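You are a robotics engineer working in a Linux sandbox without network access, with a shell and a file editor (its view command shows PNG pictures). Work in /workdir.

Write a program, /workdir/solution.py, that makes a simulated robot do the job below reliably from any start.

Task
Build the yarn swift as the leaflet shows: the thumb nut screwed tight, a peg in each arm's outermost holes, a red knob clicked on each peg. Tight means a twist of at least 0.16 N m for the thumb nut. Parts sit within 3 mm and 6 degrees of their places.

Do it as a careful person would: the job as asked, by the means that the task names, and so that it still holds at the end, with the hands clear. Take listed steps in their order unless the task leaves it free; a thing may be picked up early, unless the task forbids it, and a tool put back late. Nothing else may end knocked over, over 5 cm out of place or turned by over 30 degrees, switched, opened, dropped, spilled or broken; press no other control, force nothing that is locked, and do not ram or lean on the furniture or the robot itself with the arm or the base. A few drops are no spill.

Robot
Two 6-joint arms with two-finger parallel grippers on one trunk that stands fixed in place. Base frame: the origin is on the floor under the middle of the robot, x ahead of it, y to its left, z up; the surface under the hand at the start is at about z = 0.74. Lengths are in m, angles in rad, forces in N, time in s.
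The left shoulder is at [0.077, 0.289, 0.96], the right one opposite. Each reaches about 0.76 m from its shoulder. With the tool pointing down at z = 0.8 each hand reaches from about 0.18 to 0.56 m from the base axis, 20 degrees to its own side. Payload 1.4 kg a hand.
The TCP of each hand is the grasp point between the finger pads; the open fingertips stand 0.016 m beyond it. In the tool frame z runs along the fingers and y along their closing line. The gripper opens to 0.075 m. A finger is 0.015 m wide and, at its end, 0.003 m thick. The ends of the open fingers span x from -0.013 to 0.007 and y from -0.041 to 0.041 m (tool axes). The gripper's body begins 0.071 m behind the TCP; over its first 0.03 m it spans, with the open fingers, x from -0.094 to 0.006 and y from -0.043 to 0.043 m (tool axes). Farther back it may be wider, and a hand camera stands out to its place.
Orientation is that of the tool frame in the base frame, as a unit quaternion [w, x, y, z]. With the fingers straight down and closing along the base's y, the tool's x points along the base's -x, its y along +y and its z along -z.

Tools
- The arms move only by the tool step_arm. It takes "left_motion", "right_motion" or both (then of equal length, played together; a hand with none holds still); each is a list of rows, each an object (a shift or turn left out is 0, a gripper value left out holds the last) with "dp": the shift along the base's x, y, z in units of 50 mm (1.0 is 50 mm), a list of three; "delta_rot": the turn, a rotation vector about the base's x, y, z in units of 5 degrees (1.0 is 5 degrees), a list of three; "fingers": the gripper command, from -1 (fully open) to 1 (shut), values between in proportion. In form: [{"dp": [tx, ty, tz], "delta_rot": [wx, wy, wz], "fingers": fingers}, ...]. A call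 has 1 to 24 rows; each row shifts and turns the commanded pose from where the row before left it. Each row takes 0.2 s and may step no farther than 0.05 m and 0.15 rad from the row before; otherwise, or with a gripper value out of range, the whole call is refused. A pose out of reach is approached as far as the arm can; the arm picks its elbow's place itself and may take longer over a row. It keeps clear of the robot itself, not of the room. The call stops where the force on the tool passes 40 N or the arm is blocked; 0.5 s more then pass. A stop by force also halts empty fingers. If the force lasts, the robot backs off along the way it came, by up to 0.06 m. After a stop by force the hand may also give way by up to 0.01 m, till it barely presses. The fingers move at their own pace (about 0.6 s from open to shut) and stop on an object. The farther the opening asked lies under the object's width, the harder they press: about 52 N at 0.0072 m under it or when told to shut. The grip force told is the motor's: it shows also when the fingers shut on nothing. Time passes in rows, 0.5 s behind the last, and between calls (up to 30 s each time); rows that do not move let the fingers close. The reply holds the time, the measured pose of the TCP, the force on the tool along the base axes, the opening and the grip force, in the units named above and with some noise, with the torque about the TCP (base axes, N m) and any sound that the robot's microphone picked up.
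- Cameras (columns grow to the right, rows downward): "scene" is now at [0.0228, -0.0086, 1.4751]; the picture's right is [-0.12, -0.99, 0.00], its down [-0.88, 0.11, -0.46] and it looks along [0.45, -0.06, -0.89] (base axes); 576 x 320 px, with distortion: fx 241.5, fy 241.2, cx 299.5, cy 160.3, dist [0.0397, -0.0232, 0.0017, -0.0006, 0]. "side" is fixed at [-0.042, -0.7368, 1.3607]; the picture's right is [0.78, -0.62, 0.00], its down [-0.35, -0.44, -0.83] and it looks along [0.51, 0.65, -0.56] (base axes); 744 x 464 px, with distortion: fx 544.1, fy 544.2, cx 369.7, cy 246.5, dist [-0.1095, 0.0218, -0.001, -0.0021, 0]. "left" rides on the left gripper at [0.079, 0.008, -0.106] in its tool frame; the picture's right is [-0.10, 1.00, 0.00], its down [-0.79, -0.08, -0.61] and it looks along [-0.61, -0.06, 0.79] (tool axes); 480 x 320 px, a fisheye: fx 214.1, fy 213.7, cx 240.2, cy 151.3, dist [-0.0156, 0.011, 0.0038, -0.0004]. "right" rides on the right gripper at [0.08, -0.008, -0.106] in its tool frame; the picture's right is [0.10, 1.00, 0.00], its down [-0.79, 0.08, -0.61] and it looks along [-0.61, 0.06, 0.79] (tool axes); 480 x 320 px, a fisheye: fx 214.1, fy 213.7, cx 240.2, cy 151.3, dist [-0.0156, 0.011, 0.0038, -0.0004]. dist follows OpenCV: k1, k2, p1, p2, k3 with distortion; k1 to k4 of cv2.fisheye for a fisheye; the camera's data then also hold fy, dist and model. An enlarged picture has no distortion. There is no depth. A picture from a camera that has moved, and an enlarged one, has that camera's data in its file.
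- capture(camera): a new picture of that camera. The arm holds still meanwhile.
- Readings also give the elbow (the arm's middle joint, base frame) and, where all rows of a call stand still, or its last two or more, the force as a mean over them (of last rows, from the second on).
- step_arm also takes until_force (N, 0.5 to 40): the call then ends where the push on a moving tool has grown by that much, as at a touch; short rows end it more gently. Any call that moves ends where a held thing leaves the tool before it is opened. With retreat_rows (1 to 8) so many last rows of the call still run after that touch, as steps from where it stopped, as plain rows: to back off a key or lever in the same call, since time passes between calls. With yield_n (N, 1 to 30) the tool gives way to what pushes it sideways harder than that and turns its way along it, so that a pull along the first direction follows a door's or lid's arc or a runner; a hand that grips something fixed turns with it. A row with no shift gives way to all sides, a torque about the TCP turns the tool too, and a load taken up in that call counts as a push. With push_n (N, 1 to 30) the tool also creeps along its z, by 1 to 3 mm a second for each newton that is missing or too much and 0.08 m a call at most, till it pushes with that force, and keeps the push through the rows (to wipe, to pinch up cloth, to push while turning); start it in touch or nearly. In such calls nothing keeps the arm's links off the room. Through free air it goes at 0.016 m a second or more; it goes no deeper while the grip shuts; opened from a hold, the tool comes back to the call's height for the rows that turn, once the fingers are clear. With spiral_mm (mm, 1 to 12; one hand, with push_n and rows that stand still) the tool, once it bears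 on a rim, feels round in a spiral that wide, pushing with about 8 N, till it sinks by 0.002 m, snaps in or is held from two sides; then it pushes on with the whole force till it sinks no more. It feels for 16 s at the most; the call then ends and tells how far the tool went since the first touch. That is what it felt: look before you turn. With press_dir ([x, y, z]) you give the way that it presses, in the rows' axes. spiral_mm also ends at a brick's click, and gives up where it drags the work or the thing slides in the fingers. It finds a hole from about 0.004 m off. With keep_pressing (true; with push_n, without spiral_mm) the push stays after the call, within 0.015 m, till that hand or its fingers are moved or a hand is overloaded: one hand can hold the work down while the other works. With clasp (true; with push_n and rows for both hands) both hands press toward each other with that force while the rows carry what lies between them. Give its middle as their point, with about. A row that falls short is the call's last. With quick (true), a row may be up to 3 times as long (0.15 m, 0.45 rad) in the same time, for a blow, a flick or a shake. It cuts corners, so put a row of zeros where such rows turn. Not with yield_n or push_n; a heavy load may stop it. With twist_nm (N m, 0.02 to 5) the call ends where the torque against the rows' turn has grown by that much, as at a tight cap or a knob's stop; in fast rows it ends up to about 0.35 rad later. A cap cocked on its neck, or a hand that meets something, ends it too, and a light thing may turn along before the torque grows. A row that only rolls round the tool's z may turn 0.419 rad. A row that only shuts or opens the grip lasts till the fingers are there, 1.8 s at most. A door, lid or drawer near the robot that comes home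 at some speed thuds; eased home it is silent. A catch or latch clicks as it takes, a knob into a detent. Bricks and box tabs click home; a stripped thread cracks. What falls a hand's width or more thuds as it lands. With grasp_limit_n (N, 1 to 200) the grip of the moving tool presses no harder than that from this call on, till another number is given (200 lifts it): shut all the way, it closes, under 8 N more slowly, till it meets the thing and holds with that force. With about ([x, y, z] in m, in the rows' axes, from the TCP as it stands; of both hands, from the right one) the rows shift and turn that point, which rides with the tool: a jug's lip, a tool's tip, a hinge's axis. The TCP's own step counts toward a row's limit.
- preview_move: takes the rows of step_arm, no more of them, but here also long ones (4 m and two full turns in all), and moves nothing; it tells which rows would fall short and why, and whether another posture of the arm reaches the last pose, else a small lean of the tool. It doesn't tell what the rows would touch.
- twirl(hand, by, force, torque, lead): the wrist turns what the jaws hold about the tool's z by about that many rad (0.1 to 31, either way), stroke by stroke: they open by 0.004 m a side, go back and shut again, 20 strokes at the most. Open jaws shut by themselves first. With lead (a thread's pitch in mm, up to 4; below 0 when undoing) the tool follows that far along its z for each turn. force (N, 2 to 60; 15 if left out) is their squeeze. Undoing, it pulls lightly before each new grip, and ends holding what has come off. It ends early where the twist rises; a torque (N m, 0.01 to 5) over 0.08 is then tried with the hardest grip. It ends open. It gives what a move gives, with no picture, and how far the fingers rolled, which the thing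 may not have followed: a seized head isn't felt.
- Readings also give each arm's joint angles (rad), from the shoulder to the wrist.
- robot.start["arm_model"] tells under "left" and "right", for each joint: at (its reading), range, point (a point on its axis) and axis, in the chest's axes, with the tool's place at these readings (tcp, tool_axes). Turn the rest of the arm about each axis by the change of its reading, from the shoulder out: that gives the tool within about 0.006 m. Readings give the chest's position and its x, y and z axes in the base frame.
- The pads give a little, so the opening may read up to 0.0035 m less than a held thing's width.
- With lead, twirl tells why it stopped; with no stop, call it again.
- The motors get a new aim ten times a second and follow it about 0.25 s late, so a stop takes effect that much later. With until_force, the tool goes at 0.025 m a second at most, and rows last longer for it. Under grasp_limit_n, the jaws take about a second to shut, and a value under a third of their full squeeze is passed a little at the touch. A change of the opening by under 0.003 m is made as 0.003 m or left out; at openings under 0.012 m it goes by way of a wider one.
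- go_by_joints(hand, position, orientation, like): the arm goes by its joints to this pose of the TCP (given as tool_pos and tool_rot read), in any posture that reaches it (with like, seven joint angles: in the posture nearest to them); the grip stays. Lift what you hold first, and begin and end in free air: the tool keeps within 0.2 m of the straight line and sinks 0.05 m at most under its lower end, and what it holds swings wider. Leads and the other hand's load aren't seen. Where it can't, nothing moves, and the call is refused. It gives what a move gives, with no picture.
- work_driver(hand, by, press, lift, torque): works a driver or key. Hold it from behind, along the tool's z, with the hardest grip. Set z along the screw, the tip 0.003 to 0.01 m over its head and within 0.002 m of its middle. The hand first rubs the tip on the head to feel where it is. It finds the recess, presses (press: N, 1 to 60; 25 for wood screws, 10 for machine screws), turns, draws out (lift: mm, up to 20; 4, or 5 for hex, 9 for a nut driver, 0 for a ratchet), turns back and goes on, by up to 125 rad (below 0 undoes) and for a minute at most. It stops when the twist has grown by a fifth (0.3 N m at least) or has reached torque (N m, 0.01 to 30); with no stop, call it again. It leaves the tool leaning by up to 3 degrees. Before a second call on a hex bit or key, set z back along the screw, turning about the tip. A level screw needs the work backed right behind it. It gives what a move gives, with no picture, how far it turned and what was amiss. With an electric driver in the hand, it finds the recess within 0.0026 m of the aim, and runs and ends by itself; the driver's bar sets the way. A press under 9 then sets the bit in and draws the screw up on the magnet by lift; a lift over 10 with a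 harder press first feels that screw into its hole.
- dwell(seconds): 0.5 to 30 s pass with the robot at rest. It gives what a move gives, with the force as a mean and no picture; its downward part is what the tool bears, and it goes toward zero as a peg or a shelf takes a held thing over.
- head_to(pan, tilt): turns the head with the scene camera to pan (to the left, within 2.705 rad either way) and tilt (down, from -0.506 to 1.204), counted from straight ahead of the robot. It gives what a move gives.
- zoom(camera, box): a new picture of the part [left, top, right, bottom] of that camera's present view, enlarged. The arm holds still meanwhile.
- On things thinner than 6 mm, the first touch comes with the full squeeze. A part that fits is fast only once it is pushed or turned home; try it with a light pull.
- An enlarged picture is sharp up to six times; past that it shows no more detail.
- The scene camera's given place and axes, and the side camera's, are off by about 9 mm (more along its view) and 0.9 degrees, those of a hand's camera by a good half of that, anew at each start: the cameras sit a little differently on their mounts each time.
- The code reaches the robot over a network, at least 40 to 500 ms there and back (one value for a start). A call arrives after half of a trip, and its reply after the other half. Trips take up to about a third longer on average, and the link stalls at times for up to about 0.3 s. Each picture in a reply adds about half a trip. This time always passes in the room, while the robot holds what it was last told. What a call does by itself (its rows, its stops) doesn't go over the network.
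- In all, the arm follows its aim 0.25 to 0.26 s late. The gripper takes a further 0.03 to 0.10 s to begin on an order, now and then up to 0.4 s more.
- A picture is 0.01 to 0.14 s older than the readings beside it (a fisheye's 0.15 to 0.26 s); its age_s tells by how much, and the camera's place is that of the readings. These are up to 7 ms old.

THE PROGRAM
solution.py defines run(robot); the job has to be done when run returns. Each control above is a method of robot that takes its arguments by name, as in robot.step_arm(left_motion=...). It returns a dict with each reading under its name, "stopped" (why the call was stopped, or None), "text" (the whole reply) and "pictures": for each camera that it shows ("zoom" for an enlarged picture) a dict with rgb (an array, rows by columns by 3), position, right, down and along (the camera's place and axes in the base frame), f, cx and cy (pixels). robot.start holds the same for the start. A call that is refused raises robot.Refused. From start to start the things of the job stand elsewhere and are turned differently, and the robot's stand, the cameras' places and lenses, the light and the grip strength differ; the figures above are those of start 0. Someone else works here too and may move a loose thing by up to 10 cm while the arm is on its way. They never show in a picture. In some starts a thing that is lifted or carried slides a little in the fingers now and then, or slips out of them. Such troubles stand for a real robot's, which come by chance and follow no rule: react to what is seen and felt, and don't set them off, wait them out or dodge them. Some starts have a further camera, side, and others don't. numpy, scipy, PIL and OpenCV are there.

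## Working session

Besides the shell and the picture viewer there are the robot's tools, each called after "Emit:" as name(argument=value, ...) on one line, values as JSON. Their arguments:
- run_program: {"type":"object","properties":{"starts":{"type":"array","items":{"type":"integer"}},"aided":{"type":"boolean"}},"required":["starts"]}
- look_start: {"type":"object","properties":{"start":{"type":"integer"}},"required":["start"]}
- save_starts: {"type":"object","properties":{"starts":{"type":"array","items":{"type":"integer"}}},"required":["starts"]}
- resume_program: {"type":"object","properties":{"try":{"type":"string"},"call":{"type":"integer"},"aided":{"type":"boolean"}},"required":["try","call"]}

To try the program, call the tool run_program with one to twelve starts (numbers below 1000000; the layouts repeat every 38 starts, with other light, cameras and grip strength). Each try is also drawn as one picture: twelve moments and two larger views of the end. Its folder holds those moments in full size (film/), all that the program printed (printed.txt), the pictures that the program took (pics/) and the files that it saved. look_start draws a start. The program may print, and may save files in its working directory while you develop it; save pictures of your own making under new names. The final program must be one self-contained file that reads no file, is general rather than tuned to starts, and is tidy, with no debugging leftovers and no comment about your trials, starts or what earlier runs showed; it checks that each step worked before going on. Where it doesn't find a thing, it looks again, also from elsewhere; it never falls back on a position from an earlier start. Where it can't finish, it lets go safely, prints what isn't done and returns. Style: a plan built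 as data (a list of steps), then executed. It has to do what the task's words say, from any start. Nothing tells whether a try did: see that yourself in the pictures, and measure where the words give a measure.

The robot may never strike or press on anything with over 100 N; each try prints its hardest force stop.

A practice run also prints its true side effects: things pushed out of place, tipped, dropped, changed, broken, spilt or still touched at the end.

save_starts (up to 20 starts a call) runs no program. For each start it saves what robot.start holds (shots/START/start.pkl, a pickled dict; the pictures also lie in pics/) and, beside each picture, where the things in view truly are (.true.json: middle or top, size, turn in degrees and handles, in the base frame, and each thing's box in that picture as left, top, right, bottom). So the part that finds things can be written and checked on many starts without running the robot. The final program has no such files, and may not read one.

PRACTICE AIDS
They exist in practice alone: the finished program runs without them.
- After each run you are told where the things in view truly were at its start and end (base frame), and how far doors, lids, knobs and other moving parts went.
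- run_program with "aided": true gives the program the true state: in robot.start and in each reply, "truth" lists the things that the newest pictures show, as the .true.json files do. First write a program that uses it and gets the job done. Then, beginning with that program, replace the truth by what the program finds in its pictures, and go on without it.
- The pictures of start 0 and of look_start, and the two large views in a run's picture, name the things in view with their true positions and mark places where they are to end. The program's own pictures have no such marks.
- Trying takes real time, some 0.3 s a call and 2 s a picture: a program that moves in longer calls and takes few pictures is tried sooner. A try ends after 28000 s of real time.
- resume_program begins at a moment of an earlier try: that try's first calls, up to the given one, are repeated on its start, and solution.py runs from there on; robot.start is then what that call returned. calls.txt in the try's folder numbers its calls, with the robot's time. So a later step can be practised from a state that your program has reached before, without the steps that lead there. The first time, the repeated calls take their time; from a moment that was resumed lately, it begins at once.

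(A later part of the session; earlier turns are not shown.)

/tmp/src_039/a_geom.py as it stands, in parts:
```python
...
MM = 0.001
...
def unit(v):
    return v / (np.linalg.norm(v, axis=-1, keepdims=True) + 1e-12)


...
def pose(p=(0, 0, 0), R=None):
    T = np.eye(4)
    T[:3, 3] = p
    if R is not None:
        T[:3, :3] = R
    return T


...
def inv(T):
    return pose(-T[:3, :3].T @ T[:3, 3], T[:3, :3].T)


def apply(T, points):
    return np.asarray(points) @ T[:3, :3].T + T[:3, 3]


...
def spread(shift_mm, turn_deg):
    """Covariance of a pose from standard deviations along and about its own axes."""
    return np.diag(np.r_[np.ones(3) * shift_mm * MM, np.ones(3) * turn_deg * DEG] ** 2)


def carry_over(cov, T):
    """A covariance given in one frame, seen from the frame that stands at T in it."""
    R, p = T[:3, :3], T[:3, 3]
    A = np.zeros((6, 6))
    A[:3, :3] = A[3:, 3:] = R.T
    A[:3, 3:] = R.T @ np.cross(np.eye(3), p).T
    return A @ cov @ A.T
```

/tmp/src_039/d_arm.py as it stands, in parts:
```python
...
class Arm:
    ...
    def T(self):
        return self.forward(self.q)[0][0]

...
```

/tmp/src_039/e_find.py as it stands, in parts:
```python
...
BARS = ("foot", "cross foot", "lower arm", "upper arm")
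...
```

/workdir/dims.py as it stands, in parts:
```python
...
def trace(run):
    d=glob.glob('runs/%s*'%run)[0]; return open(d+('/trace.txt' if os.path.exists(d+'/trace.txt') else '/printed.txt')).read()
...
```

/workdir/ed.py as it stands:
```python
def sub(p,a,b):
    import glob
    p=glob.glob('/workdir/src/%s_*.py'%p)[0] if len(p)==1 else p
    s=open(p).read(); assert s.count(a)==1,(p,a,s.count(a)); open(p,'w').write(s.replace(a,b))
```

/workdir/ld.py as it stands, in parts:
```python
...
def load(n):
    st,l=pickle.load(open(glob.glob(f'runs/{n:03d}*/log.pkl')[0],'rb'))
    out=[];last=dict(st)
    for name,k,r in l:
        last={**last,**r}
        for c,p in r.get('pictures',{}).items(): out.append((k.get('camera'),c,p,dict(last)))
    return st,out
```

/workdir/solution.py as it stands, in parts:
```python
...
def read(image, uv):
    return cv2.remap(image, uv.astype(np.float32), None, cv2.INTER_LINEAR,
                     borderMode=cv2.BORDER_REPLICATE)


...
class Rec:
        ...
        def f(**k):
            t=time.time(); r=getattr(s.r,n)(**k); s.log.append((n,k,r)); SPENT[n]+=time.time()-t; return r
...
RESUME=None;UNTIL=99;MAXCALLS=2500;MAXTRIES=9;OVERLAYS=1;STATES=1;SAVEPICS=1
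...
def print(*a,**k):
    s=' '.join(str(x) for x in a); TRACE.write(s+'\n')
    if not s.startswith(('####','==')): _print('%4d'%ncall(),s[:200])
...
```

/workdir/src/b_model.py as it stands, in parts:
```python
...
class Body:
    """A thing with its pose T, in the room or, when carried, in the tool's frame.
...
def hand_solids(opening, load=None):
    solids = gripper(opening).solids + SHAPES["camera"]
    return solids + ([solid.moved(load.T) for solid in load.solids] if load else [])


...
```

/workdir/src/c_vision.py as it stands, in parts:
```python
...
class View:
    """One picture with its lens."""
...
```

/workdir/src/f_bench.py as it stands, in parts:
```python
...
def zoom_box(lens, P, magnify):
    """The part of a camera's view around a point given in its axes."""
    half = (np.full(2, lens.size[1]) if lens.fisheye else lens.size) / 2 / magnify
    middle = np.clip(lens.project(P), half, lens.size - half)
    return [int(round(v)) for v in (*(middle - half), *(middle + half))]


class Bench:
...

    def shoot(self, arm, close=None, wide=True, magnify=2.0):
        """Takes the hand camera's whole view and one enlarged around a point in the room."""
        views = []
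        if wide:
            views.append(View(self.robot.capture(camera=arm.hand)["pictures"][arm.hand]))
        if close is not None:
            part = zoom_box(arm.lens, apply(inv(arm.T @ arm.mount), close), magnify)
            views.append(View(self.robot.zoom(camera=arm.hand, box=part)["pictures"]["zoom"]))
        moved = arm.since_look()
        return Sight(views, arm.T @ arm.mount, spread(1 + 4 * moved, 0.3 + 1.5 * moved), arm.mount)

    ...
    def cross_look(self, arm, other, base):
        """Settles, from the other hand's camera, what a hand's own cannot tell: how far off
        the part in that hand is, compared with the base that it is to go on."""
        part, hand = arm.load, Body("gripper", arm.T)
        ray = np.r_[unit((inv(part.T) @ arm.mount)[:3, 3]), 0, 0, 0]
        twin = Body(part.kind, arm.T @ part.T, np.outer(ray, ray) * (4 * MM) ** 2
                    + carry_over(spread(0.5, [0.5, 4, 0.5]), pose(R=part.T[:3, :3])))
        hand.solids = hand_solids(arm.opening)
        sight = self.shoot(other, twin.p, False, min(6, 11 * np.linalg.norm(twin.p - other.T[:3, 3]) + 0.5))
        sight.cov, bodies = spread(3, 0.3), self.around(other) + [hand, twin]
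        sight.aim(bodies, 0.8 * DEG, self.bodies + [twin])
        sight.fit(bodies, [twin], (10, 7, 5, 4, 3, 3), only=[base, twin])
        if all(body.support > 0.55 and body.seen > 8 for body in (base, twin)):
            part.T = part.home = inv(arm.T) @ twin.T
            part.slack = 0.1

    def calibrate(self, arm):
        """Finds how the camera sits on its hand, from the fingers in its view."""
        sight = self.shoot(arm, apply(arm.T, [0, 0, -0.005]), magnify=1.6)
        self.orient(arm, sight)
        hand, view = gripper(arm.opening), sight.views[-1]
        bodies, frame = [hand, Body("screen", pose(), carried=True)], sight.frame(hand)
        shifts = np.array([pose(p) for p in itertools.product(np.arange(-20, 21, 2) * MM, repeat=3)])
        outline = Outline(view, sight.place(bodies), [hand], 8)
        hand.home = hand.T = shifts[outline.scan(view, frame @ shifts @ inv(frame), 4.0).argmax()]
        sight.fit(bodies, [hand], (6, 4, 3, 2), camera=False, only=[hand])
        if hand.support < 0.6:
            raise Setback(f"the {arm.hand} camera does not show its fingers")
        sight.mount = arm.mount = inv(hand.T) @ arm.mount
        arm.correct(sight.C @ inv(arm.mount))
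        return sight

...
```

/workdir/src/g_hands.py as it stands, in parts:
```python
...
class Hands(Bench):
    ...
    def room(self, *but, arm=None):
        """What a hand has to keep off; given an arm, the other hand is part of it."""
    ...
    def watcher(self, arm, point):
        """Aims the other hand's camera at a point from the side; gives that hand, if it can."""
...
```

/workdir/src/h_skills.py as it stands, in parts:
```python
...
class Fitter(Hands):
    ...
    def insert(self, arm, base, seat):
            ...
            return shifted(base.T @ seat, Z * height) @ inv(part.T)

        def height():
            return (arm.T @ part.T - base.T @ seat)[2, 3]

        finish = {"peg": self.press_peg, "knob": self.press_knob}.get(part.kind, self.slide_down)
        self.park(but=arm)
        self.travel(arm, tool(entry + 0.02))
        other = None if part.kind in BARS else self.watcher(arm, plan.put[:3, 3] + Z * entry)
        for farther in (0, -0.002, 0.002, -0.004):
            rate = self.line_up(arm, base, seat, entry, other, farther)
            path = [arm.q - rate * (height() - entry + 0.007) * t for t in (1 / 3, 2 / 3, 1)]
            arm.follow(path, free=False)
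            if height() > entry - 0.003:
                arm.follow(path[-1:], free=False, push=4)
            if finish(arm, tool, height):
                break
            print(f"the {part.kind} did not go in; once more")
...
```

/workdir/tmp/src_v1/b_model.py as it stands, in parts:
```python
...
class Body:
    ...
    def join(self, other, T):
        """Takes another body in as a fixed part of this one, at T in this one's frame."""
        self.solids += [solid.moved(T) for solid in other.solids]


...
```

View /workdir/tmp/m.png

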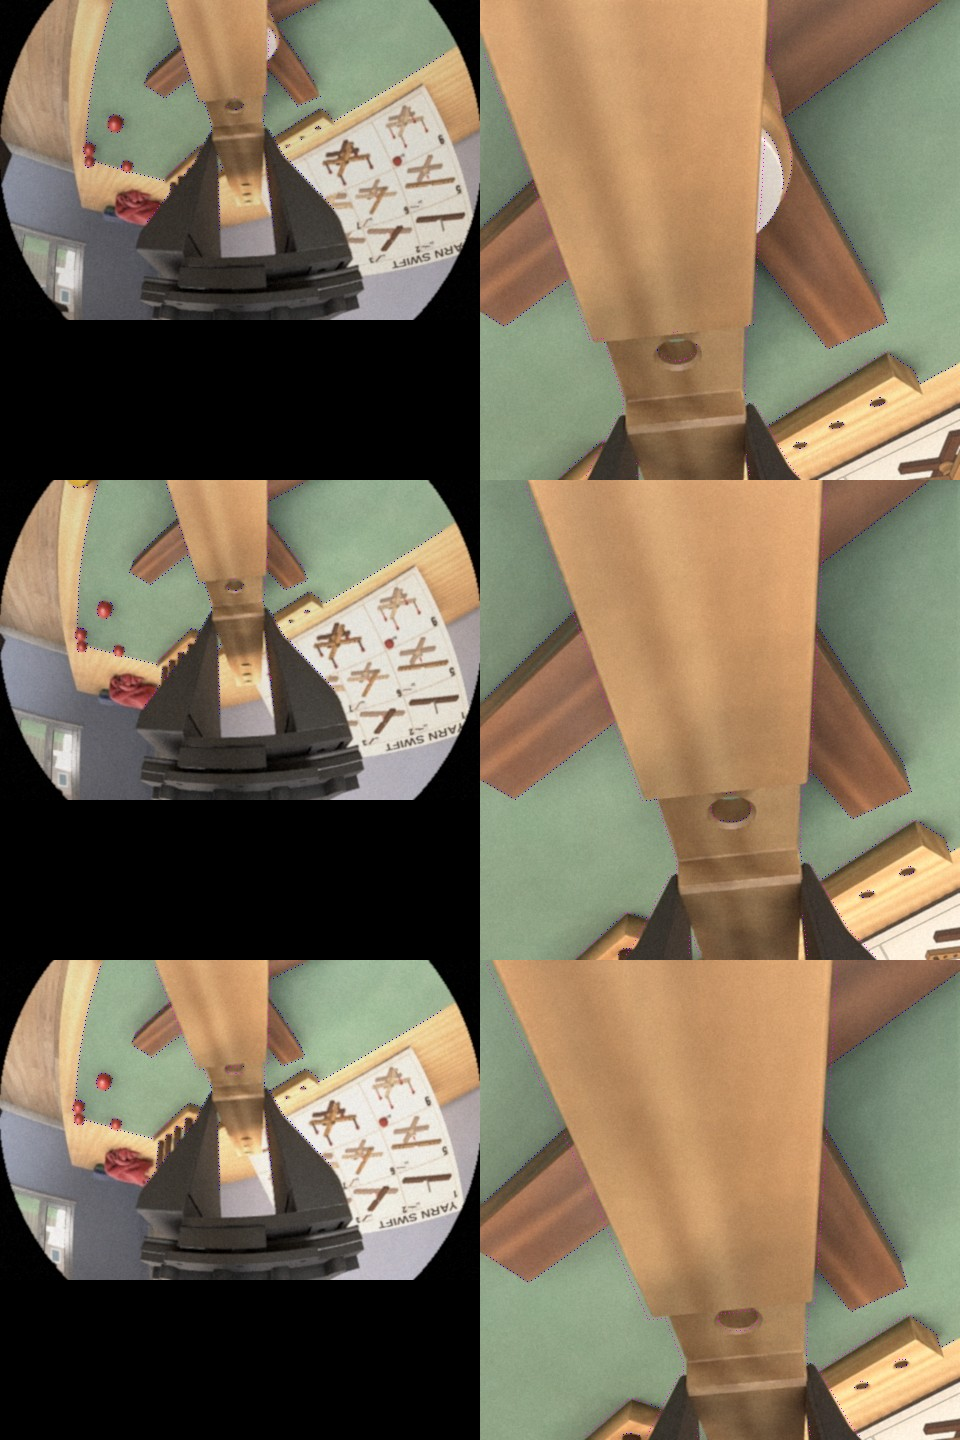

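```bash
cd /workdir && sed -n 1,258p src/b_model.py
```

```text
# --------------------------------------------------------------------------- the solid model

# stuff: its two hues and its lightness (see features), counted from those of the green mat
LOOKS = {"mat": (0, 0, 0), "wood": (0.35, -0.11, 0.04), "dark": (0.45, -0.05, -0.15),
         "rim": (0.42, -0.08, -0.15), "steel": (0.17, 0.09, 0.0), "white": (0.19, 0.1, 0.2),
         "brass": (0.3, -0.46, -0.22), "red": (0.95, 0.02, -0.17), "hole": (0.5, -0.2, -0.5),
         "finger": (0.2, 0.1, -0.33), "shade": (0.45, -0.05, -0.32), "light": (0.27, 0.0, -0.05),
         "unknown": (0, 0, 0)}
GLARE = {"wood": (0.23, -0.04, 0.14), "dark": (0.33, -0.01, 0.0),      # a second look, by the light
         "brass": (0.2, -0.05, 0.2), "steel": (0.17, 0.05, -0.2), "shade": (0.33, -0.01, -0.2),
         "light": (0.0, 0.0, -0.22), "white": (0.22, 0.16, -0.16)}
STUFF = list(LOOKS)
PALETTE = np.array([[LOOKS[s] for s in STUFF], [GLARE.get(s, LOOKS[s]) for s in STUFF]], np.float32)


class Solid:
    """A convex solid of one stuff, given by its corners in mm."""

    def __init__(self, corners, stuff, edges=True):
        corners = np.asarray(corners, float) * MM
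        hull = ConvexHull(corners)
        self.stuff = STUFF.index(stuff)
        self.corners = corners[hull.vertices]
        self.centre = (corners.max(0) + corners.min(0)) / 2
        self.radius = np.linalg.norm(corners - self.centre, axis=1).max()
        self.planes = np.unique(np.round(hull.equations, 7), axis=0)
        pieces = []
        for face, (simplex, others) in enumerate(zip(hull.simplices, hull.neighbors)):
            for k, other in enumerate(others):
                n, m = hull.equations[face, :3], hull.equations[other, :3]
                if other > face and n @ m < 0.99999:
                    a, b = corners[np.delete(simplex, k)]
                    t = np.linspace(0, 1, int(np.linalg.norm(b - a) / 0.008) + 2)[:, None]
                    line = a + t * (b - a)
                    pieces += [(p, q, n, m) for p, q in zip(line, line[1:])]
        self.pieces = np.array(pieces).reshape(-1, 4, 3)
        ends = self.pieces[:, :2].reshape(-1, 3)
        self.samples = ends[np.unique(np.round(ends / 0.004), axis=0, return_index=True)[1]]
        if not edges:
            self.pieces = self.pieces[:0]

    def hit(self, origin, rays):
        """How far each ray goes before it enters the solid (inf if it never does)."""
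        depth = np.full(len(rays), np.inf)
        to_centre = self.centre - origin
        near = np.flatnonzero(to_centre @ to_centre - (rays @ to_centre) ** 2 < self.radius ** 2)
        slope = rays[near] @ self.planes[:, :3].T
        t = -(self.planes[:, :3] @ origin + self.planes[:, 3]) / np.where(slope == 0, 1e-12, slope)
        enter = np.where(slope < 0, t, -np.inf).max(1)
        leave = np.where(slope >= 0, t, np.inf).min(1)
        inside = (enter < leave) & (enter > 0)
        depth[near[inside]] = enter[inside]
        return depth

    def moved(self, T):
        other = copy.copy(self)
        other.corners, other.centre = apply(T, self.corners), apply(T, self.centre)
        other.samples = apply(T, self.samples)
        normals = self.planes[:, :3] @ T[:3, :3].T
        other.planes = np.c_[normals, self.planes[:, 3] - normals @ T[:3, 3]]
        other.pieces = self.pieces @ T[:3, :3].T + np.outer([1, 1, 0, 0], T[:3, 3])
        return other

    def gap(self, points):
        """A lower bound of each point's distance from the solid; below zero inside it."""
        return (points @ self.planes[:, :3].T + self.planes[:, 3]).max(1)


def box(x, y, z, stuff, edges=True):
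    return Solid(list(itertools.product(x, y, z)), stuff, edges)


def lathe(profile, stuff, x=0.0, sides=32, edges=True):
    """A turned solid from (radius, height) pairs."""
    angles = np.arange(sides) * 2 * np.pi / sides
    grow = 2 / (1 + np.cos(np.pi / sides))
    return Solid([(x + grow * r * np.cos(a), grow * r * np.sin(a), z)
                  for r, z in profile for a in angles], stuff, edges)


def bore(radius, low, high, x=0.0):
    """A hole, drawn as a dark disc just under either face."""
    return lathe([(radius, low + 0.8), (radius, high - 0.8)], "hole", x, 20)


def bar(length, stuff, notch_up, holes=()):
    """A half-lapped bar with its origin under its middle."""
    half, lap = length / 2, (0, 9) if notch_up else (9, 18)
    ends = [box((s * NOTCH, s * half), (-15, 15), (0, 18), stuff) for s in (-1, 1)]
    return (ends + [box((-NOTCH, NOTCH), (-15, 15), lap, stuff), bore(4.35, *lap)]
            + [bore(4.35, 0, 18, s * x) for x in holes for s in (-1, 1)])


def finger(side):
    """One finger in the tool's axes, with its inner face at y = 0."""
    def slab(*levels):
        return [(x, side * y, z) for level, z in levels for x, y in level]
    return [Solid(slab(*levels), "finger") for levels in zip(FINGER, FINGER[1:])]


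NOTCH = 15.6
HOLES = (100, 130, 160)
FINGER = [([(6.0, 0), (6.0, 2.7), (-6.7, 2.7), (-6.7, 0)], 16.0),
          ([(6.3, 0.95), (6.3, 7.6), (-30.8, 5.3), (-30.8, 0.95)], -11.5),
          ([(8.0, 4.1), (8.0, 27.5), (-73.6, 12.0), (-73.6, 4.1)], -62.0)]
MAT, STEP = np.array([(-150, 170), (-410, 410)]), 9       # the board's extent and thickness
RACK = np.array([(41, 69), (-390, -210)])
TOP = 0.74 + STEP * MM
# where the board's post and rack hold their parts
FIXTURES = {"washer": [flat(-0.010, 0.190, 0.008)],
            "peg": [flat(0.055, y, 0.003) for y in (-0.233, -0.278, -0.323, -0.368)]}
SHAPES = {
    "board": [box(*MAT, (-1, 0), "mat"), box(*MAT, (-STEP, -1), "rim", edges=False),
              box((-190, 900), (-1200, 1200), (-30, -STEP), "wood", edges=False),
              box(*RACK, (0, 18), "wood"),
              lathe([(3.7, 0), (3.7, 18)], "wood", sides=12).moved(FIXTURES["washer"][0] @ flat(0, 0, -0.008))],
    "foot": bar(250, "dark", True)[:3] + [lathe([(3.85, 9), (3.85, 89.2), (3.05, 90)], "steel", sides=20)],
    "cross foot": bar(250, "dark", False),
    "lower arm": bar(360, "wood", True, HOLES),
    "upper arm": bar(360, "wood", False, HOLES),
    "spacer": [lathe([(19, 0), (20, 1), (20, 7), (16, 13)], "wood"),
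               lathe([(16, 12), (16, 22)], "wood"),
               lathe([(16, 21), (20, 27), (20, 33), (19, 34)], "wood"), bore(4.35, 0, 34)],
    "washer": [lathe([(16.5, 0), (17, 0.5), (17, 5.5), (16.5, 6)], "white")],
    "nut": [lathe([(9, 0), (9, 4.5)], "brass"), bore(4.5, 0, 19),
            lathe([(9, 3.7), (14.2, 6), (14.2, 17), (12.1, 19)], "brass")],
    "peg": [lathe([(2.85, 0), (3.85, 1), (3.85, 15)], "dark", sides=20),
            lathe([(6.85, 15), (6.85, 82)], "dark", sides=24),
            lathe([(3, 82), (3, 88), (2.3, 89)], "dark", sides=16)],
    "knob": [lathe([(11.4, 0), (12, 1), (12, 10), (11.6, 12), (10, 16), (6.5, 19), (2, 20)],
                   "red", sides=24)],
    "gripper": [box((-94, 10), (-50, 50), (-100, -63), "finger", edges=False),
                lathe([(36, -210), (36, -100)], "finger", x=-44, sides=12, edges=False)],
    "camera": [box((66, 104), (-22, 22), (-134, -95), "finger", edges=False),
               box((-10, 66), (-14, 14), (-136, -106), "finger", edges=False)],
    "backdrop": [Solid([(x, y, z) for x, z in ((178, -9), (328, 251), (380, -9)) for y in (-235, 235)],
                       "unknown", edges=False),                                         # leaflet
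                 box((-400, 600), (620, 700), (-9, 600), "unknown", edges=False),       # wall
                 box((-400, 180), (572, 700), (130, 185), "unknown", edges=False)],     # window sill
    "screen": [box((-900, 900), (-900, 900), (30, 40), "light", edges=False)],      # behind the fingers
    "platform": [box((-80, 157), (-432, 432), (805, 865), "unknown", edges=False)],
    "trunk": [box((-80, 110), (-355, 355), (865, 1300), "unknown", edges=False)],
}
SHADED = {"peg": [lathe([(6.9, 82.0), (6.9, 82.05)], "shade", sides=24)]}      # while under the hand
FINGERS = {side: finger(side) for side in (1, -1)}


def extent(kind):
    """Half the width, and the height, of a kind of part."""
    return np.vstack([solid.corners for solid in SHAPES[kind]]).max(0)[1:]


def upended(kind):
    return turned(pose(), X * np.pi, Z * extent(kind)[1] / 2)


class Body:
    """A thing with its pose T, in the room or, when carried, in the tool's frame.

    A part that is built in rides on its base and moves with it; home is its place there,
    or in the hand.
    """

    def __init__(self, kind, T, cov=None, carried=False):
        self.kind, self.T, self.cov, self.carried = kind, T, cov, carried
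        self.solids = list(SHAPES[kind])
        self.base, self.home, self.riders = None, None, []
        self.support, self.seen, self.tries, self.slack = 0.0, 0, 0, 1.0

    @property
    def p(self):
        return self.T[:3, 3]

    @property
    def seat(self):
        return self.T if self.base is None else inv(self.base.T) @ self.T

    @property
    def middle(self):
        return apply(self.T, Z * extent(self.kind)[1] / 2)

    @property
    def askew(self):
        return tilt_of(self.T) > 3 * DEG

    @property
    def toppled(self):
        """0 if it stands, 1 if it lies on its side, 2 if it is upside down."""
        return round(tilt_of(self.T) / (90 * DEG))

    @property
    def expected(self):
        return self.seat if self.home is None else spun_like(self.home, self.seat)

    @property
    def chain(self):
        """The body and all that it rides on."""
        return [self] + (self.base.chain if self.base else [])

    @property
    def family(self):
        return [self] + [body for rider in self.riders for body in rider.family]

    def place(self, T):
        seats = [rider.seat for rider in self.riders]
        self.T = pose(T[:3, 3], squared(T[:3, :3]))
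        for rider, seat in zip(self.riders, seats):
            rider.place(self.T @ seat)

    def mount(self, base, seat=None):
        if self.base is not None:
            self.base.riders = [rider for rider in self.base.riders if rider is not self]
        self.base, self.home = base, seat
        if base is not None:
            base.riders = base.riders + [self]
            self.place(base.T @ seat)


def gripper(opening):
    hand = Body("gripper", pose(), spread(5, 0.5), carried=True)
    for side, solids in FINGERS.items():
        hand.solids += [solid.moved(pose(Y * side * opening / 2)) for solid in solids]
    return hand


def hand_solids(opening, load=None):
    solids = gripper(opening).solids + SHAPES["camera"]
    return solids + ([solid.moved(load.T) for solid in load.solids] if load else [])


class Room:
    """The solids of some bodies, to measure gaps from."""

    def __init__(self, bodies):
        self.solids = [solid.moved(body.T) for body in bodies for solid in body.solids
                       if solid.stuff != STUFF.index("hole")]
        self.centres = np.array([solid.centre for solid in self.solids])
        self.radii = np.array([solid.radius for solid in self.solids])

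    def gap(self, solids, T, enough=0.03):
        """The smallest gap, up to enough, between the room and solids that stand at T."""
        least, back = enough, inv(T)
        for mine in solids:
            centre = apply(T, mine.centre)
            apart = np.linalg.norm(self.centres - centre, axis=1) - self.radii - mine.radius
            for k in np.flatnonzero(apart < least):
                theirs = self.solids[k]
                if theirs.gap(centre[None])[0] < mine.radius + least:
                    least = min(least, theirs.gap(apply(T, mine.samples)).min(),
                                mine.gap(apply(back, theirs.samples)).min())
        return least

    def wrist_gap(self, arm, q):
        """The smallest gap between the room and the motors of a wrist, over rows of joint angles."""
        motors = arm.chain.links(q + arm.error[:6])[2][:, 3:5].reshape(-1, 3)
        return min(solid.gap(motors).min() for solid in self.solids) - 0.055
```

```bash
cd /workdir && cat ins.py | head -40; cat xs.py | head -30; cat v.sh
```

```text
"""ins.py RUN.. : every insertion with its distance from the shoulder and outcomes"""
import sys,glob,re,numpy as np,os
for run in sys.argv[1:]:
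  for d in sorted(glob.glob('runs/%s*'%run)):
    f=d+'/trace.txt' if os.path.exists(d+'/trace.txt') else d+'/printed.txt'
    cur=None; out=[]; kind=''
    for l in open(f):
        m=re.search(r'take <c\S+ (\w+) (.*?)@.*pitch (-?\d+)',l)
        if m: kind=m[2]+' p'+m[3]
        m=re.match(r' *(\d+) +insert (\w+)',l)
        if m: cur=[m[1],m[2],kind,None,'']; out.append(cur); continue
        if cur is None: continue
        m=re.search(r'travel (\w+) \[(.*?)\]',l)
        if m and cur[3] is None and m[1]==cur[1]:
            p=eval(m[2]); cur[3]=round(np.hypot(p[0]-70,abs(p[1]-(295 if m[1]=='left' else -295))))
        if 'cross [' in l: cur[4]+='i' if 'IGNORED' in l else 'x'
        m=re.search(r'-> (press_peg|press_knob|slide_down) (\w+)',l)
        if m: cur[4]+='+' if m[2]=='True' else 'F'
    print(d); 
    for c in out:
        if c[2].startswith(('peg','knob')) or 'F' in c[4]: print('   ',*c)
"""cross-look use and outcome per insert attempt"""
import sys,re,glob
from collections import Counter
C=Counter()
for d in sorted(sum([glob.glob('runs/%s*'%a) for a in sys.argv[1:]],[])):
    cr=[]; kind=None
    for l in open(d+'/trace.txt'):
        m=re.match(r' *(\d+) +line_up (\w+) ',l)
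        if m: cr=[]; n=m[1]; hand=m[2]
        m=re.search(r'look .*?\| (\w+( \w+)?) \[',l)
        if m and not cr: kind=m[1]
        if ' cross [' in l: cr.append(('IGNORED' not in l,re.findall(r'\d\.\d\d/\d+',l)))
        m=re.search(r'-> (press_peg|press_knob|slide_down) (\w+)',l)
        if m:
            st='none' if not cr else 'used' if cr[-1][0] else 'some' if any(c[0] for c in cr) else 'ignored'
            C[kind,st,m[2]]+=1
            if m[2]=='False' and kind not in('cross foot',) or st=='ignored': print(d[5:],n,hand,kind,st,m[2],cr[-1][1] if cr else '')
for k in sorted(C): print(k,C[k])
#!/bin/bash
# v.sh RUN FROM TO [grep] : log lines for calls FROM..TO, free-body details shortened
d=$(ls -d /workdir/runs/$1*|head -1); f=$d/trace.txt; [ -f $f ] || f=$d/printed.txt
awk -v a=$2 -v b=$3 '{ if ($1 ~ /^[0-9]+$/) n=$1; if (n>=a && n<=b) print }' $f | sed -e 's/short of goal //' -e 's/lower arm/LA/g' -e 's/upper arm/UA/g' -e 's/cross foot/CF/g' | grep -E "${4:-.}" | cut -c1-${W:-220}
```

```bash
cd /workdir && cat src/c_vision.py
```

```text
# --------------------------------------------------------------------------- fitting pictures

def features(rgb):
    """Two hues and a lightness, all such that a colour cast cancels in a difference."""
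    r, g, b = np.moveaxis(np.log(np.asarray(rgb, np.float32) + 12), -1, 0)
    return np.stack([r - g, 0.7 * (b - g), 0.15 * (r + g + b)], -1)


MAT_LOOK = np.float32([-0.18, -0.1, 2.3])
SWELL = 0.25 * MM                                         # how much an outline may be off its model all round


class View:
    """One picture with its lens."""

    def __init__(self, picture):
        self.rgb = np.asarray(picture["rgb"], np.float32)
        self.smooth = cv2.GaussianBlur(self.rgb, (0, 0), 0.7)
        self.features = features(self.smooth)
        self.green = np.float32((self.features[..., :2] < (-0.05, -0.02)).all(-1))
        greens = self.features[self.green > 0]
        self.tones = self.features - (np.median(greens, 0) if len(greens) > 500 else MAT_LOOK)
        self.f = np.array([picture["f"], picture.get("fy", picture["f"])])
        self.centre = np.array([picture["cx"], picture["cy"]])
        self.size = np.array(self.rgb.shape[1::-1])
        self.dist, self.fisheye = picture.get("dist"), picture.get("model") == "fisheye"
        axes = np.column_stack([picture["right"], picture["down"], picture["along"]])
        self.T = pose(picture["position"], Rotation.from_matrix(axes).as_matrix())

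    def project(self, P):
        """Pixels of points given in the camera's axes."""
        xy, z, k = P[..., :2], P[..., 2:], self.dist
        if self.fisheye:
            r = np.linalg.norm(xy, axis=-1, keepdims=True) + 1e-12
            t = np.arctan2(r, z)
            xy = xy / r * t * np.polyval([k[3], k[2], k[1], k[0], 1], t * t)
        else:
            xy = xy / np.maximum(z, 1e-4)
            if k is not None:
                r = np.minimum((xy ** 2).sum(-1, keepdims=True), 2.5)
                x, y = xy[..., :1], xy[..., 1:]
                xy = xy * np.polyval([k[4], k[1], k[0], 1], r) + np.concatenate(
                    [2 * k[2] * x * y + k[3] * (r + 2 * x * x),
                     k[2] * (r + 2 * y * y) + 2 * k[3] * x * y], -1)
        return xy * self.f + self.centre

    def rays(self, uv):
        """Directions, in the camera's axes, that pixels look along."""
        xy = ((np.asarray(uv, float) - self.centre) / self.f).reshape(-1, 1, 2)
        if self.dist is not None:
            lens = cv2.fisheye if self.fisheye else cv2
            xy = lens.undistortPoints(xy, np.eye(3), np.array(self.dist, float))
        return unit(np.c_[xy.reshape(-1, 2), np.ones(len(xy))])

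    def shows(self, uv, margin=3):
        inside = ((uv > margin) & (uv < self.size - 1 - margin)).all(-1)
        if self.fisheye:
            inside &= np.linalg.norm(uv - self.centre, axis=-1) < 0.48 * self.size[0] - margin
        return inside


def read(image, uv):
    return cv2.remap(image, uv.astype(np.float32), None, cv2.INTER_LINEAR,
                     borderMode=cv2.BORDER_REPLICATE)


def cast(placed, rays):
    """Depth, stuff and body of the first solid on each ray from the camera."""
    depth = np.full(len(rays), np.inf)
    stuff, owner = np.full(len(rays), STUFF.index("unknown")), np.full(len(rays), -1)
    for index, (body, M) in enumerate(placed):
        origin, local = inv(M)[:3, 3], rays @ M[:3, :3]
        for solid in body.solids:
            d = solid.hit(origin, local) - (0.002 if solid.stuff == STUFF.index("hole") else 0)
            nearer = d < depth
            depth[nearer], stuff[nearer], owner[nearer] = d[nearer], solid.stuff, index
    return depth, stuff, owner


class Outline:
    """Points on the edges that a view should show, with the contrast expected across each."""

    def __init__(self, view, placed, only=None, step=4.0):
        found = [np.zeros((0, 8))]
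        for index, (body, M) in enumerate(placed):
            if only is None or body in only:
                found += [self._contour(view, solid, M, index, step) for solid in body.solids]
        found = np.vstack(found)
        P, out, owner, stuff = found[:, :3], found[:, 3:6], found[:, 6].astype(int), found[:, 7]
        far = np.linalg.norm(P, axis=1)
        aside = out * far[:, None] / view.f[0]
        depth, seen, whose = (a.reshape(4, -1) for a in cast(
            placed, unit(np.vstack([P + k * aside for k in (-2.0, -0.6, 0.6, 3.0)]))))
        contrast = PALETTE[:, seen[2]] - PALETTE[:, seen[1]]
        keep = ((seen[0] == stuff) & (seen[1] == stuff) & (whose[1] == owner)
                & (np.abs(depth[1] - far) < 0.008) & (depth[2] > far - 0.003)
                & (seen[2] == seen[3]) & (seen[2] != STUFF.index("unknown"))
                & (seen[2] != STUFF.index("finger"))
                & (np.linalg.norm(contrast[0], axis=1) > 0.12))
        self.P, self.out, self.owner = P[keep], out[keep], owner[keep]
        self.contrast = contrast[:, keep] / np.maximum((contrast[:, keep] ** 2).sum(2, keepdims=True), 0.03)
        self.uv = view.project(self.P)
        along = view.project(self.P + 1e-5 * np.cross(self.out, unit(self.P))) - self.uv
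        normal = unit(along[:, ::-1] * [1, -1])
        across = ((view.project(self.P + 1e-5 * self.out) - self.uv) * normal).sum(1) / 1e-5
        self.normal, self.scale = normal * np.sign(across)[:, None], np.abs(across)

    @staticmethod
    def _contour(view, solid, M, index, step):
        origin = inv(M)[:3, 3]
        a, b, n, m = solid.pieces.transpose(1, 0, 2)
        rim = (((a - origin) * n).sum(1) > 0) != (((a - origin) * m).sum(1) > 0)
        if solid.stuff == STUFF.index("hole"):
            rim = (np.abs(n[:, 2] - m[:, 2]) > 0.5) & (np.abs(a[:, 2] - origin[2])
                                                       < np.abs(solid.centre[2] - origin[2]))
        a, b, outward = apply(M, a[rim]), apply(M, b[rim]), (n + m)[rim]
        ua, ub = view.project(a), view.project(b)
        length = np.linalg.norm(ub - ua, axis=1) * (view.shows(ua, -20) | view.shows(ub, -20))
        length = np.cumsum(np.minimum(length, 100) * (a[:, 2] > 0.01))
        if not len(length) or length[-1] < step:
            return np.zeros((0, 8))
        marks = np.arange(step / 2, length[-1], step)
        k = np.searchsorted(length, marks)
        t = (length[k] - marks) / np.diff(np.r_[0, length])[k]
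        P = b[k] + t[:, None] * (a - b)[k]
        out = unit(np.cross((b - a)[k], P))
        if solid.stuff == STUFF.index("hole"):
            outward = outward * [1, 1, 0]
        out *= np.sign((out * (outward[k] @ M[:3, :3].T)).sum(1))[:, None]
        rows = np.c_[P, out, np.full(len(P), index), np.full(len(P), solid.stuff)]
        return rows[view.shows(view.project(P))]

    def likeness(self, change):
        """How well changes of colour, one row for each point, agree with the expected ones."""
        wanted = self.contrast[:, :, None]
        share = (change * wanted).sum(-1)
        amiss = np.sqrt(np.maximum((change ** 2).sum(-1) * (wanted ** 2).sum(-1) - share ** 2, 0))
        return (share - 0.5 * amiss).max(0)

    def measure(self, view, reach):
        """How many pixels outward each edge truly lies, and whether it was found."""
        s = np.arange(-reach - 3, reach + 4)
        profile = read(view.features, self.uv[:, None] + s[:, None] * self.normal[:, None])
        like = self.likeness(profile[:, 4:] - profile[:, :-4])
        peak = (like[:, 1:-1] >= like[:, :-2]) & (like[:, 1:-1] >= like[:, 2:])
        like, s = like[:, 1:-1] * peak, s[3:-3]
        best = (np.minimum(like, 0.8) * np.exp(-0.6 * (s / reach) ** 2)).argmax(1)
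        offset, found = s[best].astype(float), like[np.arange(len(best)), best] > 0.25
        fine = np.arange(-2.5, 2.6, 0.5)
        for _ in range(2):
            colour = read(view.smooth, self.uv[:, None]
                          + (offset[:, None] + fine)[..., None] * self.normal[:, None])
            inner, outer = colour[:, :2].mean(1, keepdims=True), colour[:, -2:].mean(1, keepdims=True)
            share = ((colour - inner) * (outer - inner)).sum(-1) / (((outer - inner) ** 2).sum(-1) + 1)
            offset += np.clip(5.5 * (0.5 - np.clip(share, 0, 1).mean(1)), -1, 1)
        return offset, found

    def scan(self, view, motions, width):
        """Mean likeness of the outline after each of many motions in the camera's axes."""
        if not len(self.P):
            return np.zeros(len(motions))
        uv = view.project(np.einsum("mij,nj->nmi", motions[:, :3, :3], self.P) + motions[:, :3, 3])
        blurred = cv2.GaussianBlur(view.features, (0, 0), 0.5 * width)
        aside = width * self.normal[:, None]
        like = self.likeness(read(blurred, uv + aside) - read(blurred, uv - aside))
        return (np.clip(like, 0, 0.8) * view.shows(uv)).mean(0)


class Sight:
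    """Pictures from one standing camera, whose pose C in the room is known to within cov.

    mount is the camera's pose in the tool's frame, where carried bodies are given.
    """

    def __init__(self, views, C, cov, mount=None):
        self.views, self.C, self.cov, self.mount = list(views), C, cov, mount

    def frame(self, body):
        return inv(self.mount if body.carried else self.C)

    def place(self, bodies):
        return [(body, self.frame(body) @ body.T) for body in bodies]

    def aim(self, bodies, span, marks):
        """Turns the camera to where the edges of the marks agree best with the first view."""
        view = self.views[0]
        for span, count in ((span, 15), (span / 5, 7)):
            outline = Outline(view, self.place(bodies), marks, 9)
            grid = np.linspace(-span, span, count)
            turns = list(itertools.product(grid, grid, np.linspace(-span, span, 5) * 0.7))
            motions = np.array([pose(R=turn(w)) for w in turns])
            score = outline.scan(view, motions, max(2.0, view.f[0] * (grid[1] - grid[0]) * 0.7))
            self.C = self.C @ inv(motions[score.argmax()])

    def seek(self, body, bodies, axis, about, turns, span, pace=0.002):
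        """Moves a body to where it best agrees with the first view: turned about an axis by
        any of these angles, and shifted across that axis by up to span."""
        view, frame, start, best = self.views[0], self.frame(body), body.T, (-np.inf,)
        steps = np.arange(-span, span + 1e-9, pace)
        shifts = np.array(list(itertools.product(steps, steps))) @ np.eye(3)[axis == 0]
        width = max(2.0, view.f[0] * pace / np.linalg.norm(apply(frame, about)))
        for group in np.array_split(turns, int(np.ptp(turns) / 0.28) + 1):
            body.place(turned(start, axis * group.mean(), about))
            poses = np.repeat([turned(start, axis * angle, about) for angle in group], len(shifts), 0)
            poses[:, :3, 3] += np.tile(shifts, (len(group), 1))
            outline = Outline(view, self.place(bodies), body.family, 6)
            score = outline.scan(view, frame @ poses @ inv(frame @ body.T), width)
            score -= 0.03 * np.add.outer(np.abs(group), np.linalg.norm(shifts, axis=1) / (span + pace)).ravel()
            best = max(best, (score.max(), poses[score.argmax()]), key=lambda b: b[0])
        body.place(best[1])

    def fit(self, bodies, free=(), reaches=(10, 6, 4, 3, 3), camera=True, only=None, start=None):
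        """Adjusts the camera and the free bodies, each held to its prior, to the edges seen."""
        movers = list(free)
        priors = [self.C if start is None else start] + [b.expected for b in movers]
        weights = [np.linalg.inv(c) for c in [self.cov if camera else np.eye(6) * 1e-14]
                   + [b.cov for b in movers]]
        for reach in reaches:
            placed = self.place(bodies)
            rows, offsets, owners, shown = [np.zeros((0, 6 + 7 * len(movers)))], [[]], [[]], [[]]
            for view in self.views:
                outline = Outline(view, placed, only, 3.0 if view.fisheye else 5.0)
                if len(outline.P):
                    closer = 1.0 if view is self.views[0] or reach < 4 else 1.5
                    offset, found = outline.measure(view, int(reach * closer))
                    rows.append(self._slopes(outline, placed, movers)[found])
                    offsets.append(offset[found])
                    owners.append(outline.owner[found])
                    shown.append(outline.owner)
            J, r = np.vstack(rows), np.concatenate(offsets)
            drift = np.concatenate([untwist(inv(T0) @ T) for T0, T in
                                    zip(priors, [self.C] + [b.seat for b in movers])]
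                                   + [np.zeros(len(movers))])
            prior = np.eye(len(drift)) / SWELL ** 2
            for k, w in enumerate(weights):
                prior[6 * k:6 * k + 6, 6 * k:6 * k + 6] = w
            d = np.zeros(len(drift))
            for width in np.array([1.0, 0.7, 0.5, 0.4, 0.3, 0.25]) * reach:
                w = 0.5 / (1 + ((r - J @ d) / width) ** 2) ** 2
                H = J.T @ (J * w[:, None]) + prior
                d = np.linalg.solve(H, J.T @ (w * r) - prior @ drift)
            self.C = self.C @ twist(d[:6])
            for k, body in enumerate(movers, 1):
                body.place(body.T @ twist(d[6 * k:6 * k + 6]))
        agree = np.concatenate(owners)[np.abs(r - J @ d) < 1.3]
        shown = np.concatenate(shown)
        for index, body in enumerate(bodies):
            if only is None or body in only:
                body.seen = int((shown == index).sum())
                body.support = (agree == index).sum() / max(body.seen, 1)
        return len(agree) / max(len(shown), 1)

    @staticmethod
    def _slopes(outline, placed, movers):
        """Pixels that each edge point moves outward for each motion of camera and bodies,
        and for each body's swelling."""
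        g = outline.out * outline.scale[:, None]
        J = np.zeros((len(g), 6 + 7 * len(movers)))
        bodies, frames = zip(*placed)
        in_room = np.array([not body.carried for body in bodies])[outline.owner]
        J[in_room, :6] = -np.c_[g, np.cross(outline.P, g)][in_room]
        for k, body in enumerate(movers):
            M = frames[bodies.index(body)]
            mine = np.array([other in body.family for other in bodies])[outline.owner]
            J[mine, 6 * k + 6:6 * k + 12] = np.c_[g @ M[:3, :3],
                                                  np.cross(outline.P - M[:3, 3], g) @ M[:3, :3]][mine]
            J[:, k - len(movers)] = outline.scale * (outline.owner == bodies.index(body))
        return J
```

```bash
cd /workdir && cat > bo.py <<'EOF'
"""bo.py RUN.. : true offset (along away from camera, across) of held bars / rings at each descent, with outcome"""
import sys,re,glob,pickle,numpy as np
N={'cross foot':'cross foot','lower arm':'swift arm','upper arm':'swift arm','spacer':'swift spacer','washer':'thrust washer','nut':'thumb nut'}
from collections import defaultdict
res=defaultdict(list)
for d in sorted(sum([glob.glob('runs/%s*'%a) for a in sys.argv[1:]],[])):
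    st,log=pickle.load(open(d+'/log.pkl','rb'))
    m=re.findall(r"^RESUME=\('[^']*', ?(\d+)\)",open(d+'/solution.py').read(),re.M); base=int(m[-1]) if m else 0
    kind=None; first=None; att=0
    for l in open(d+'/trace.txt'):
        if re.match(r' *\d+ +insert',l): att=0
        m=re.match(r' *(\d+) +line_up (\w+) ',l)
        if m: hand=m[2]; first=None; kind=None; att+=1; x=''
        m=re.search(r'look .*?\| (\w+( \w+)?) \[',l)
        if m and kind is None: kind=m[1]
        if ' cross [' in l: x='i' if 'IGNORED' in l else 'x'
        m=re.match(r' *(\d+) +soft',l)
        if m and first is None: first=int(m[1])
        m=re.search(r'-> slide_down (\w+)',l)
        if m and kind in N:
            out=[]
            for n in (first-1,first):
                k=n-base-1
                while log[k][0]!='step_arm': k-=1
                r=log[k][2]; p=np.array(r[hand+'_tool_pos'])
                ts=[t for t in r.get('truth',[]) if t['name']==N[kind]]; f=[t for t in r.get('truth',[]) if t['name']=='swift foot']
                if not ts or not f: continue
                t=max(ts,key=lambda t:t['centre'][2]); e=(np.array(t['centre'])-f[0]['centre'])[:2]*1000
                w,a,b,c=r[hand+'_tool_rot']; ax=-np.array([1-2*(b*b+c*c),2*(a*b+w*c)]); ax/=np.linalg.norm(ax)
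                out.append('%5.1f %5.1f'%(e@ax,e@[-ax[1],ax[0]]))
            res[kind].append('%-12s %4d %-5s a%d %s %s %s'%(d[5:],first,hand,att,' -> '.join(out),x,m[1]))
for k,v in res.items():
    if len(sys.argv)>1 and (k in('cross foot','lower arm','upper arm') or any('False' in x for x in v)):
        print(k,len(v))
        for x in v:
            if ' a1 ' in x and (k.endswith(('arm','foot')) or 'False' in x): print('  ',x)
EOF
python3 bo.py 039 040
```

```text
cross foot 21
   039_start10    73 left  a1  -0.7  -1.2 ->   0.0   0.0  False
   039_start10   157 left  a1   0.3  -1.0 ->   1.0   0.3  False
   039_start11    62 left  a1  -0.9  -0.5 ->  -0.5   0.9  True
   039_start12    49 left  a1   0.2  -1.4 ->  -0.8   0.6  True
   039_start2     49 left  a1  -0.9   1.8 ->  -0.9  -0.5  True
   039_start3     51 left  a1   1.1   1.7 ->   0.0   0.0  True
   039_start4     60 left  a1  -0.4  -1.4 ->   0.0   0.0  True
   039_start5     51 left  a1   2.0  -0.4 ->  -0.2  -1.0  True
   039_start9     53 left  a1   0.0  -2.8 ->  -0.7   0.7  True
   040_start10    59 left  a1  -1.9  -0.5 ->  -0.3   1.0  True
   040_start14    53 left  a1  -0.6   1.3 ->  -0.6   1.3  True
   040_start16    50 left  a1   1.4  -1.4 ->  -0.7  -0.7  True
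   040_start17    49 left  a1   0.7  -0.7 ->  -0.7   0.7  True
   040_start19    99 left  a1   1.2  -0.7 ->  -1.9  -0.5  True
   040_start44    50 left  a1  -0.2  -1.0 ->  -1.0   0.2  True
   040_start5     51 left  a1   1.4   1.8 ->   0.0   0.0  True
   040_start9     49 left  a1   0.7  -2.1 ->   0.0   1.4  True
lower arm 28
   039_start11   164 left  a1   1.4   0.4 ->  -0.9   0.5  True
   039_start12   144 left  a1  -0.6  -0.8 ->  -0.8   0.6  True
   039_start2    163 left  a1   2.1  -0.8 ->  -0.7  -0.7  True
   039_start3    173 left  a1   2.1  -0.8 ->   0.0   0.0  True
   039_start4    152 left  a1  -1.4  -0.3 ->  -1.4  -0.3  True
   039_start5    134 left  a1   2.8   0.2 ->   0.7   0.7  True
   039_start9    142 right a1  -0.7   0.7 ->  -2.8   0.1  False
   040_start10   154 left  a1   4.2   0.1 ->   3.6  -0.6  False
   040_start10   229 left  a1  12.7  -0.2 ->  12.7  -0.2  False
   040_start10   340 left  a1   2.7   1.7 ->   3.6   2.0  True
   040_start14   173 left  a1   3.6  -0.4 ->   2.9  -1.1  False
   040_start16   169 left  a1   3.6  -0.6 ->   1.4   0.0  False
   040_start17   162 left  a1   2.8  -0.0 ->   0.0   0.0  True
   040_start19   203 left  a1   1.4  -1.5 ->   0.0   0.0  True
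   040_start44   160 left  a1   0.0   0.0 ->  -1.4  -0.0  True
   040_start5    144 left  a1   2.8   0.2 ->   0.6   0.8  True
   040_start9    171 left  a1   2.1   0.6 ->  -0.7   0.7  True
upper arm 14
   039_start11   190 right a1   2.8   0.6 ->  -0.8   0.5  True
   039_start12   177 right a1   1.5   1.7 ->   0.0   0.0  True
   039_start2    192 right a1   2.1  -0.7 ->   0.0   0.0  True
   039_start3    195 right a1   0.7   0.7 ->   0.0   0.0  True
   039_start4    182 right a1   1.9   1.2 ->  -0.9   0.5  True
   039_start5    161 right a1   2.8   0.1 ->   0.0   0.0  True
   040_start10   383 right a1   0.0   0.0 ->  -1.4  -0.1  True
   040_start14   230 right a1   2.2  -0.3 ->  -0.6  -0.8  True
   040_start16   218 right a1   1.4   0.0 ->  -0.7   0.7  True
   040_start17   188 right a1   2.1  -0.8 ->  -0.7   0.7  True
   040_start19   239 right a1   2.2  -0.4 ->  -0.3   1.0  True
   040_start44   193 right a1   0.0   0.0 ->  -1.4  -0.0  True
   040_start5    169 right a1   2.1  -0.7 ->  -1.4  -0.0  True
   040_start9    205 right a1   2.2   0.4 ->  -0.3  -1.0  True
```

```bash
cd /workdir && python3 - <<'EOF'
from ed import sub
sub('f','''    def shoot(self, arm, close=None, wide=True, magnify=2.0):
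        """Takes the hand camera's whole view and one enlarged around a point in the room."""
        views = []
        if wide:
            views.append(View(self.robot.capture(camera=arm.hand)["pictures"][arm.hand]))
        if close is not None:
            part = zoom_box(arm.lens, apply(inv(arm.T @ arm.mount), close), magnify)
''','''    def shoot(self, arm, close=None, wide=True, zooms=(2.0,)):
        """Takes the hand camera's whole view and enlarged ones around a point in the room."""
        views = []
        if wide:
            views.append(View(self.robot.capture(camera=arm.hand)["pictures"][arm.hand]))
        for magnify in zooms if close is not None else ():
            part = zoom_box(arm.lens, apply(inv(arm.T @ arm.mount), close), magnify)
''')
sub('f','''apply(arm.T, [0, 0, -0.005]), magnify=1.6)''','''apply(arm.T, [0, 0, -0.005]), zooms=(1.6,))''')
sub('f','''        ray = np.r_[unit((inv(part.T) @ arm.mount)[:3, 3]), 0, 0, 0]
        twin = Body(part.kind, arm.T @ part.T, np.outer(ray, ray) * (4 * MM) ** 2
                    + carry_over(spread(0.5, [0.5, 4, 0.5]), pose(R=part.T[:3, :3])))
        hand.solids = hand_solids(arm.opening)
        sight = self.shoot(other, twin.p, False, min(6, 11 * np.linalg.norm(twin.p - other.T[:3, 3]) + 0.5))
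''','''        ray, long = np.r_[unit((inv(part.T) @ arm.mount)[:3, 3]), 0, 0, 0], part.kind in BARS
        twin = Body(part.kind, arm.T @ part.T, np.outer(ray, ray) * (4 * MM) ** 2 + spread(4 * long * X, 0)
                    + carry_over(spread(0.5, [0.5, 4, 0.5]), pose(R=part.T[:3, :3])))
        hand.solids, far = hand_solids(arm.opening), np.linalg.norm(twin.p - other.T[:3, 3])
        sight = self.shoot(other, twin.p, False, [3.5 * far + 0.5] * long + [min(6, 11 * far + 0.5)])
''')
sub('h','''        other = None if part.kind in BARS else self.watcher(arm, plan.put[:3, 3] + Z * entry)
''','''        other = self.watcher(arm, plan.put[:3, 3] + Z * entry)
''')
EOF
grep -n "def spread" -A6 src/a_geom.py; ls runs/040_start10 | grep state | tr '\n' ' '; echo; ls runs/040_start16 | grep state | tr '\n' ' '; echo;  ls runs/040_start19 | grep state | tr '\n' ' '; echo; ls runs/040_start14 | grep state | tr '\n' ' '
```

```text
124:def spread(shift_mm, turn_deg):
125-    """Covariance of a pose from standard deviations along and about its own axes."""
126-    return np.diag(np.r_[np.ones(3) * shift_mm * MM, np.ones(3) * turn_deg * DEG] ** 2)
127-
128-
129-def carry_over(cov, T):
130-    """A covariance given in one frame, seen from the frame that stands at T in it."""
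state_13.pkl state_131.pkl state_206.pkl state_210.pkl state_292.pkl state_296.pkl state_30.pkl state_33.pkl state_346.pkl state_390.pkl state_418.pkl state_533.pkl state_575.pkl state_618.pkl state_650.pkl state_691.pkl state_70.pkl state_721.pkl state_754.pkl state_803.pkl state_856.pkl state_864.pkl state_99.pkl 
state_100.pkl state_13.pkl state_142.pkl state_194.pkl state_225.pkl state_279.pkl state_29.pkl state_397.pkl state_434.pkl state_471.pkl state_510.pkl state_547.pkl state_588.pkl state_62.pkl state_622.pkl state_639.pkl state_644.pkl state_785.pkl state_790.pkl state_793.pkl state_797.pkl state_807.pkl state_811.pkl 
state_112.pkl state_145.pkl state_178.pkl state_209.pkl state_247.pkl state_274.pkl state_37.pkl state_390.pkl state_405.pkl state_410.pkl state_436.pkl state_468.pkl state_498.pkl state_53.pkl state_546.pkl state_592.pkl state_629.pkl state_667.pkl state_705.pkl state_709.pkl state_71.pkl state_756.pkl state_760.pkl 
state_119.pkl state_13.pkl state_151.pkl state_205.pkl state_240.pkl state_266.pkl state_30.pkl state_382.pkl state_419.pkl state_452.pkl state_481.pkl state_517.pkl state_549.pkl state_589.pkl state_627.pkl state_68.pkl state_691.pkl state_699.pkl 
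```

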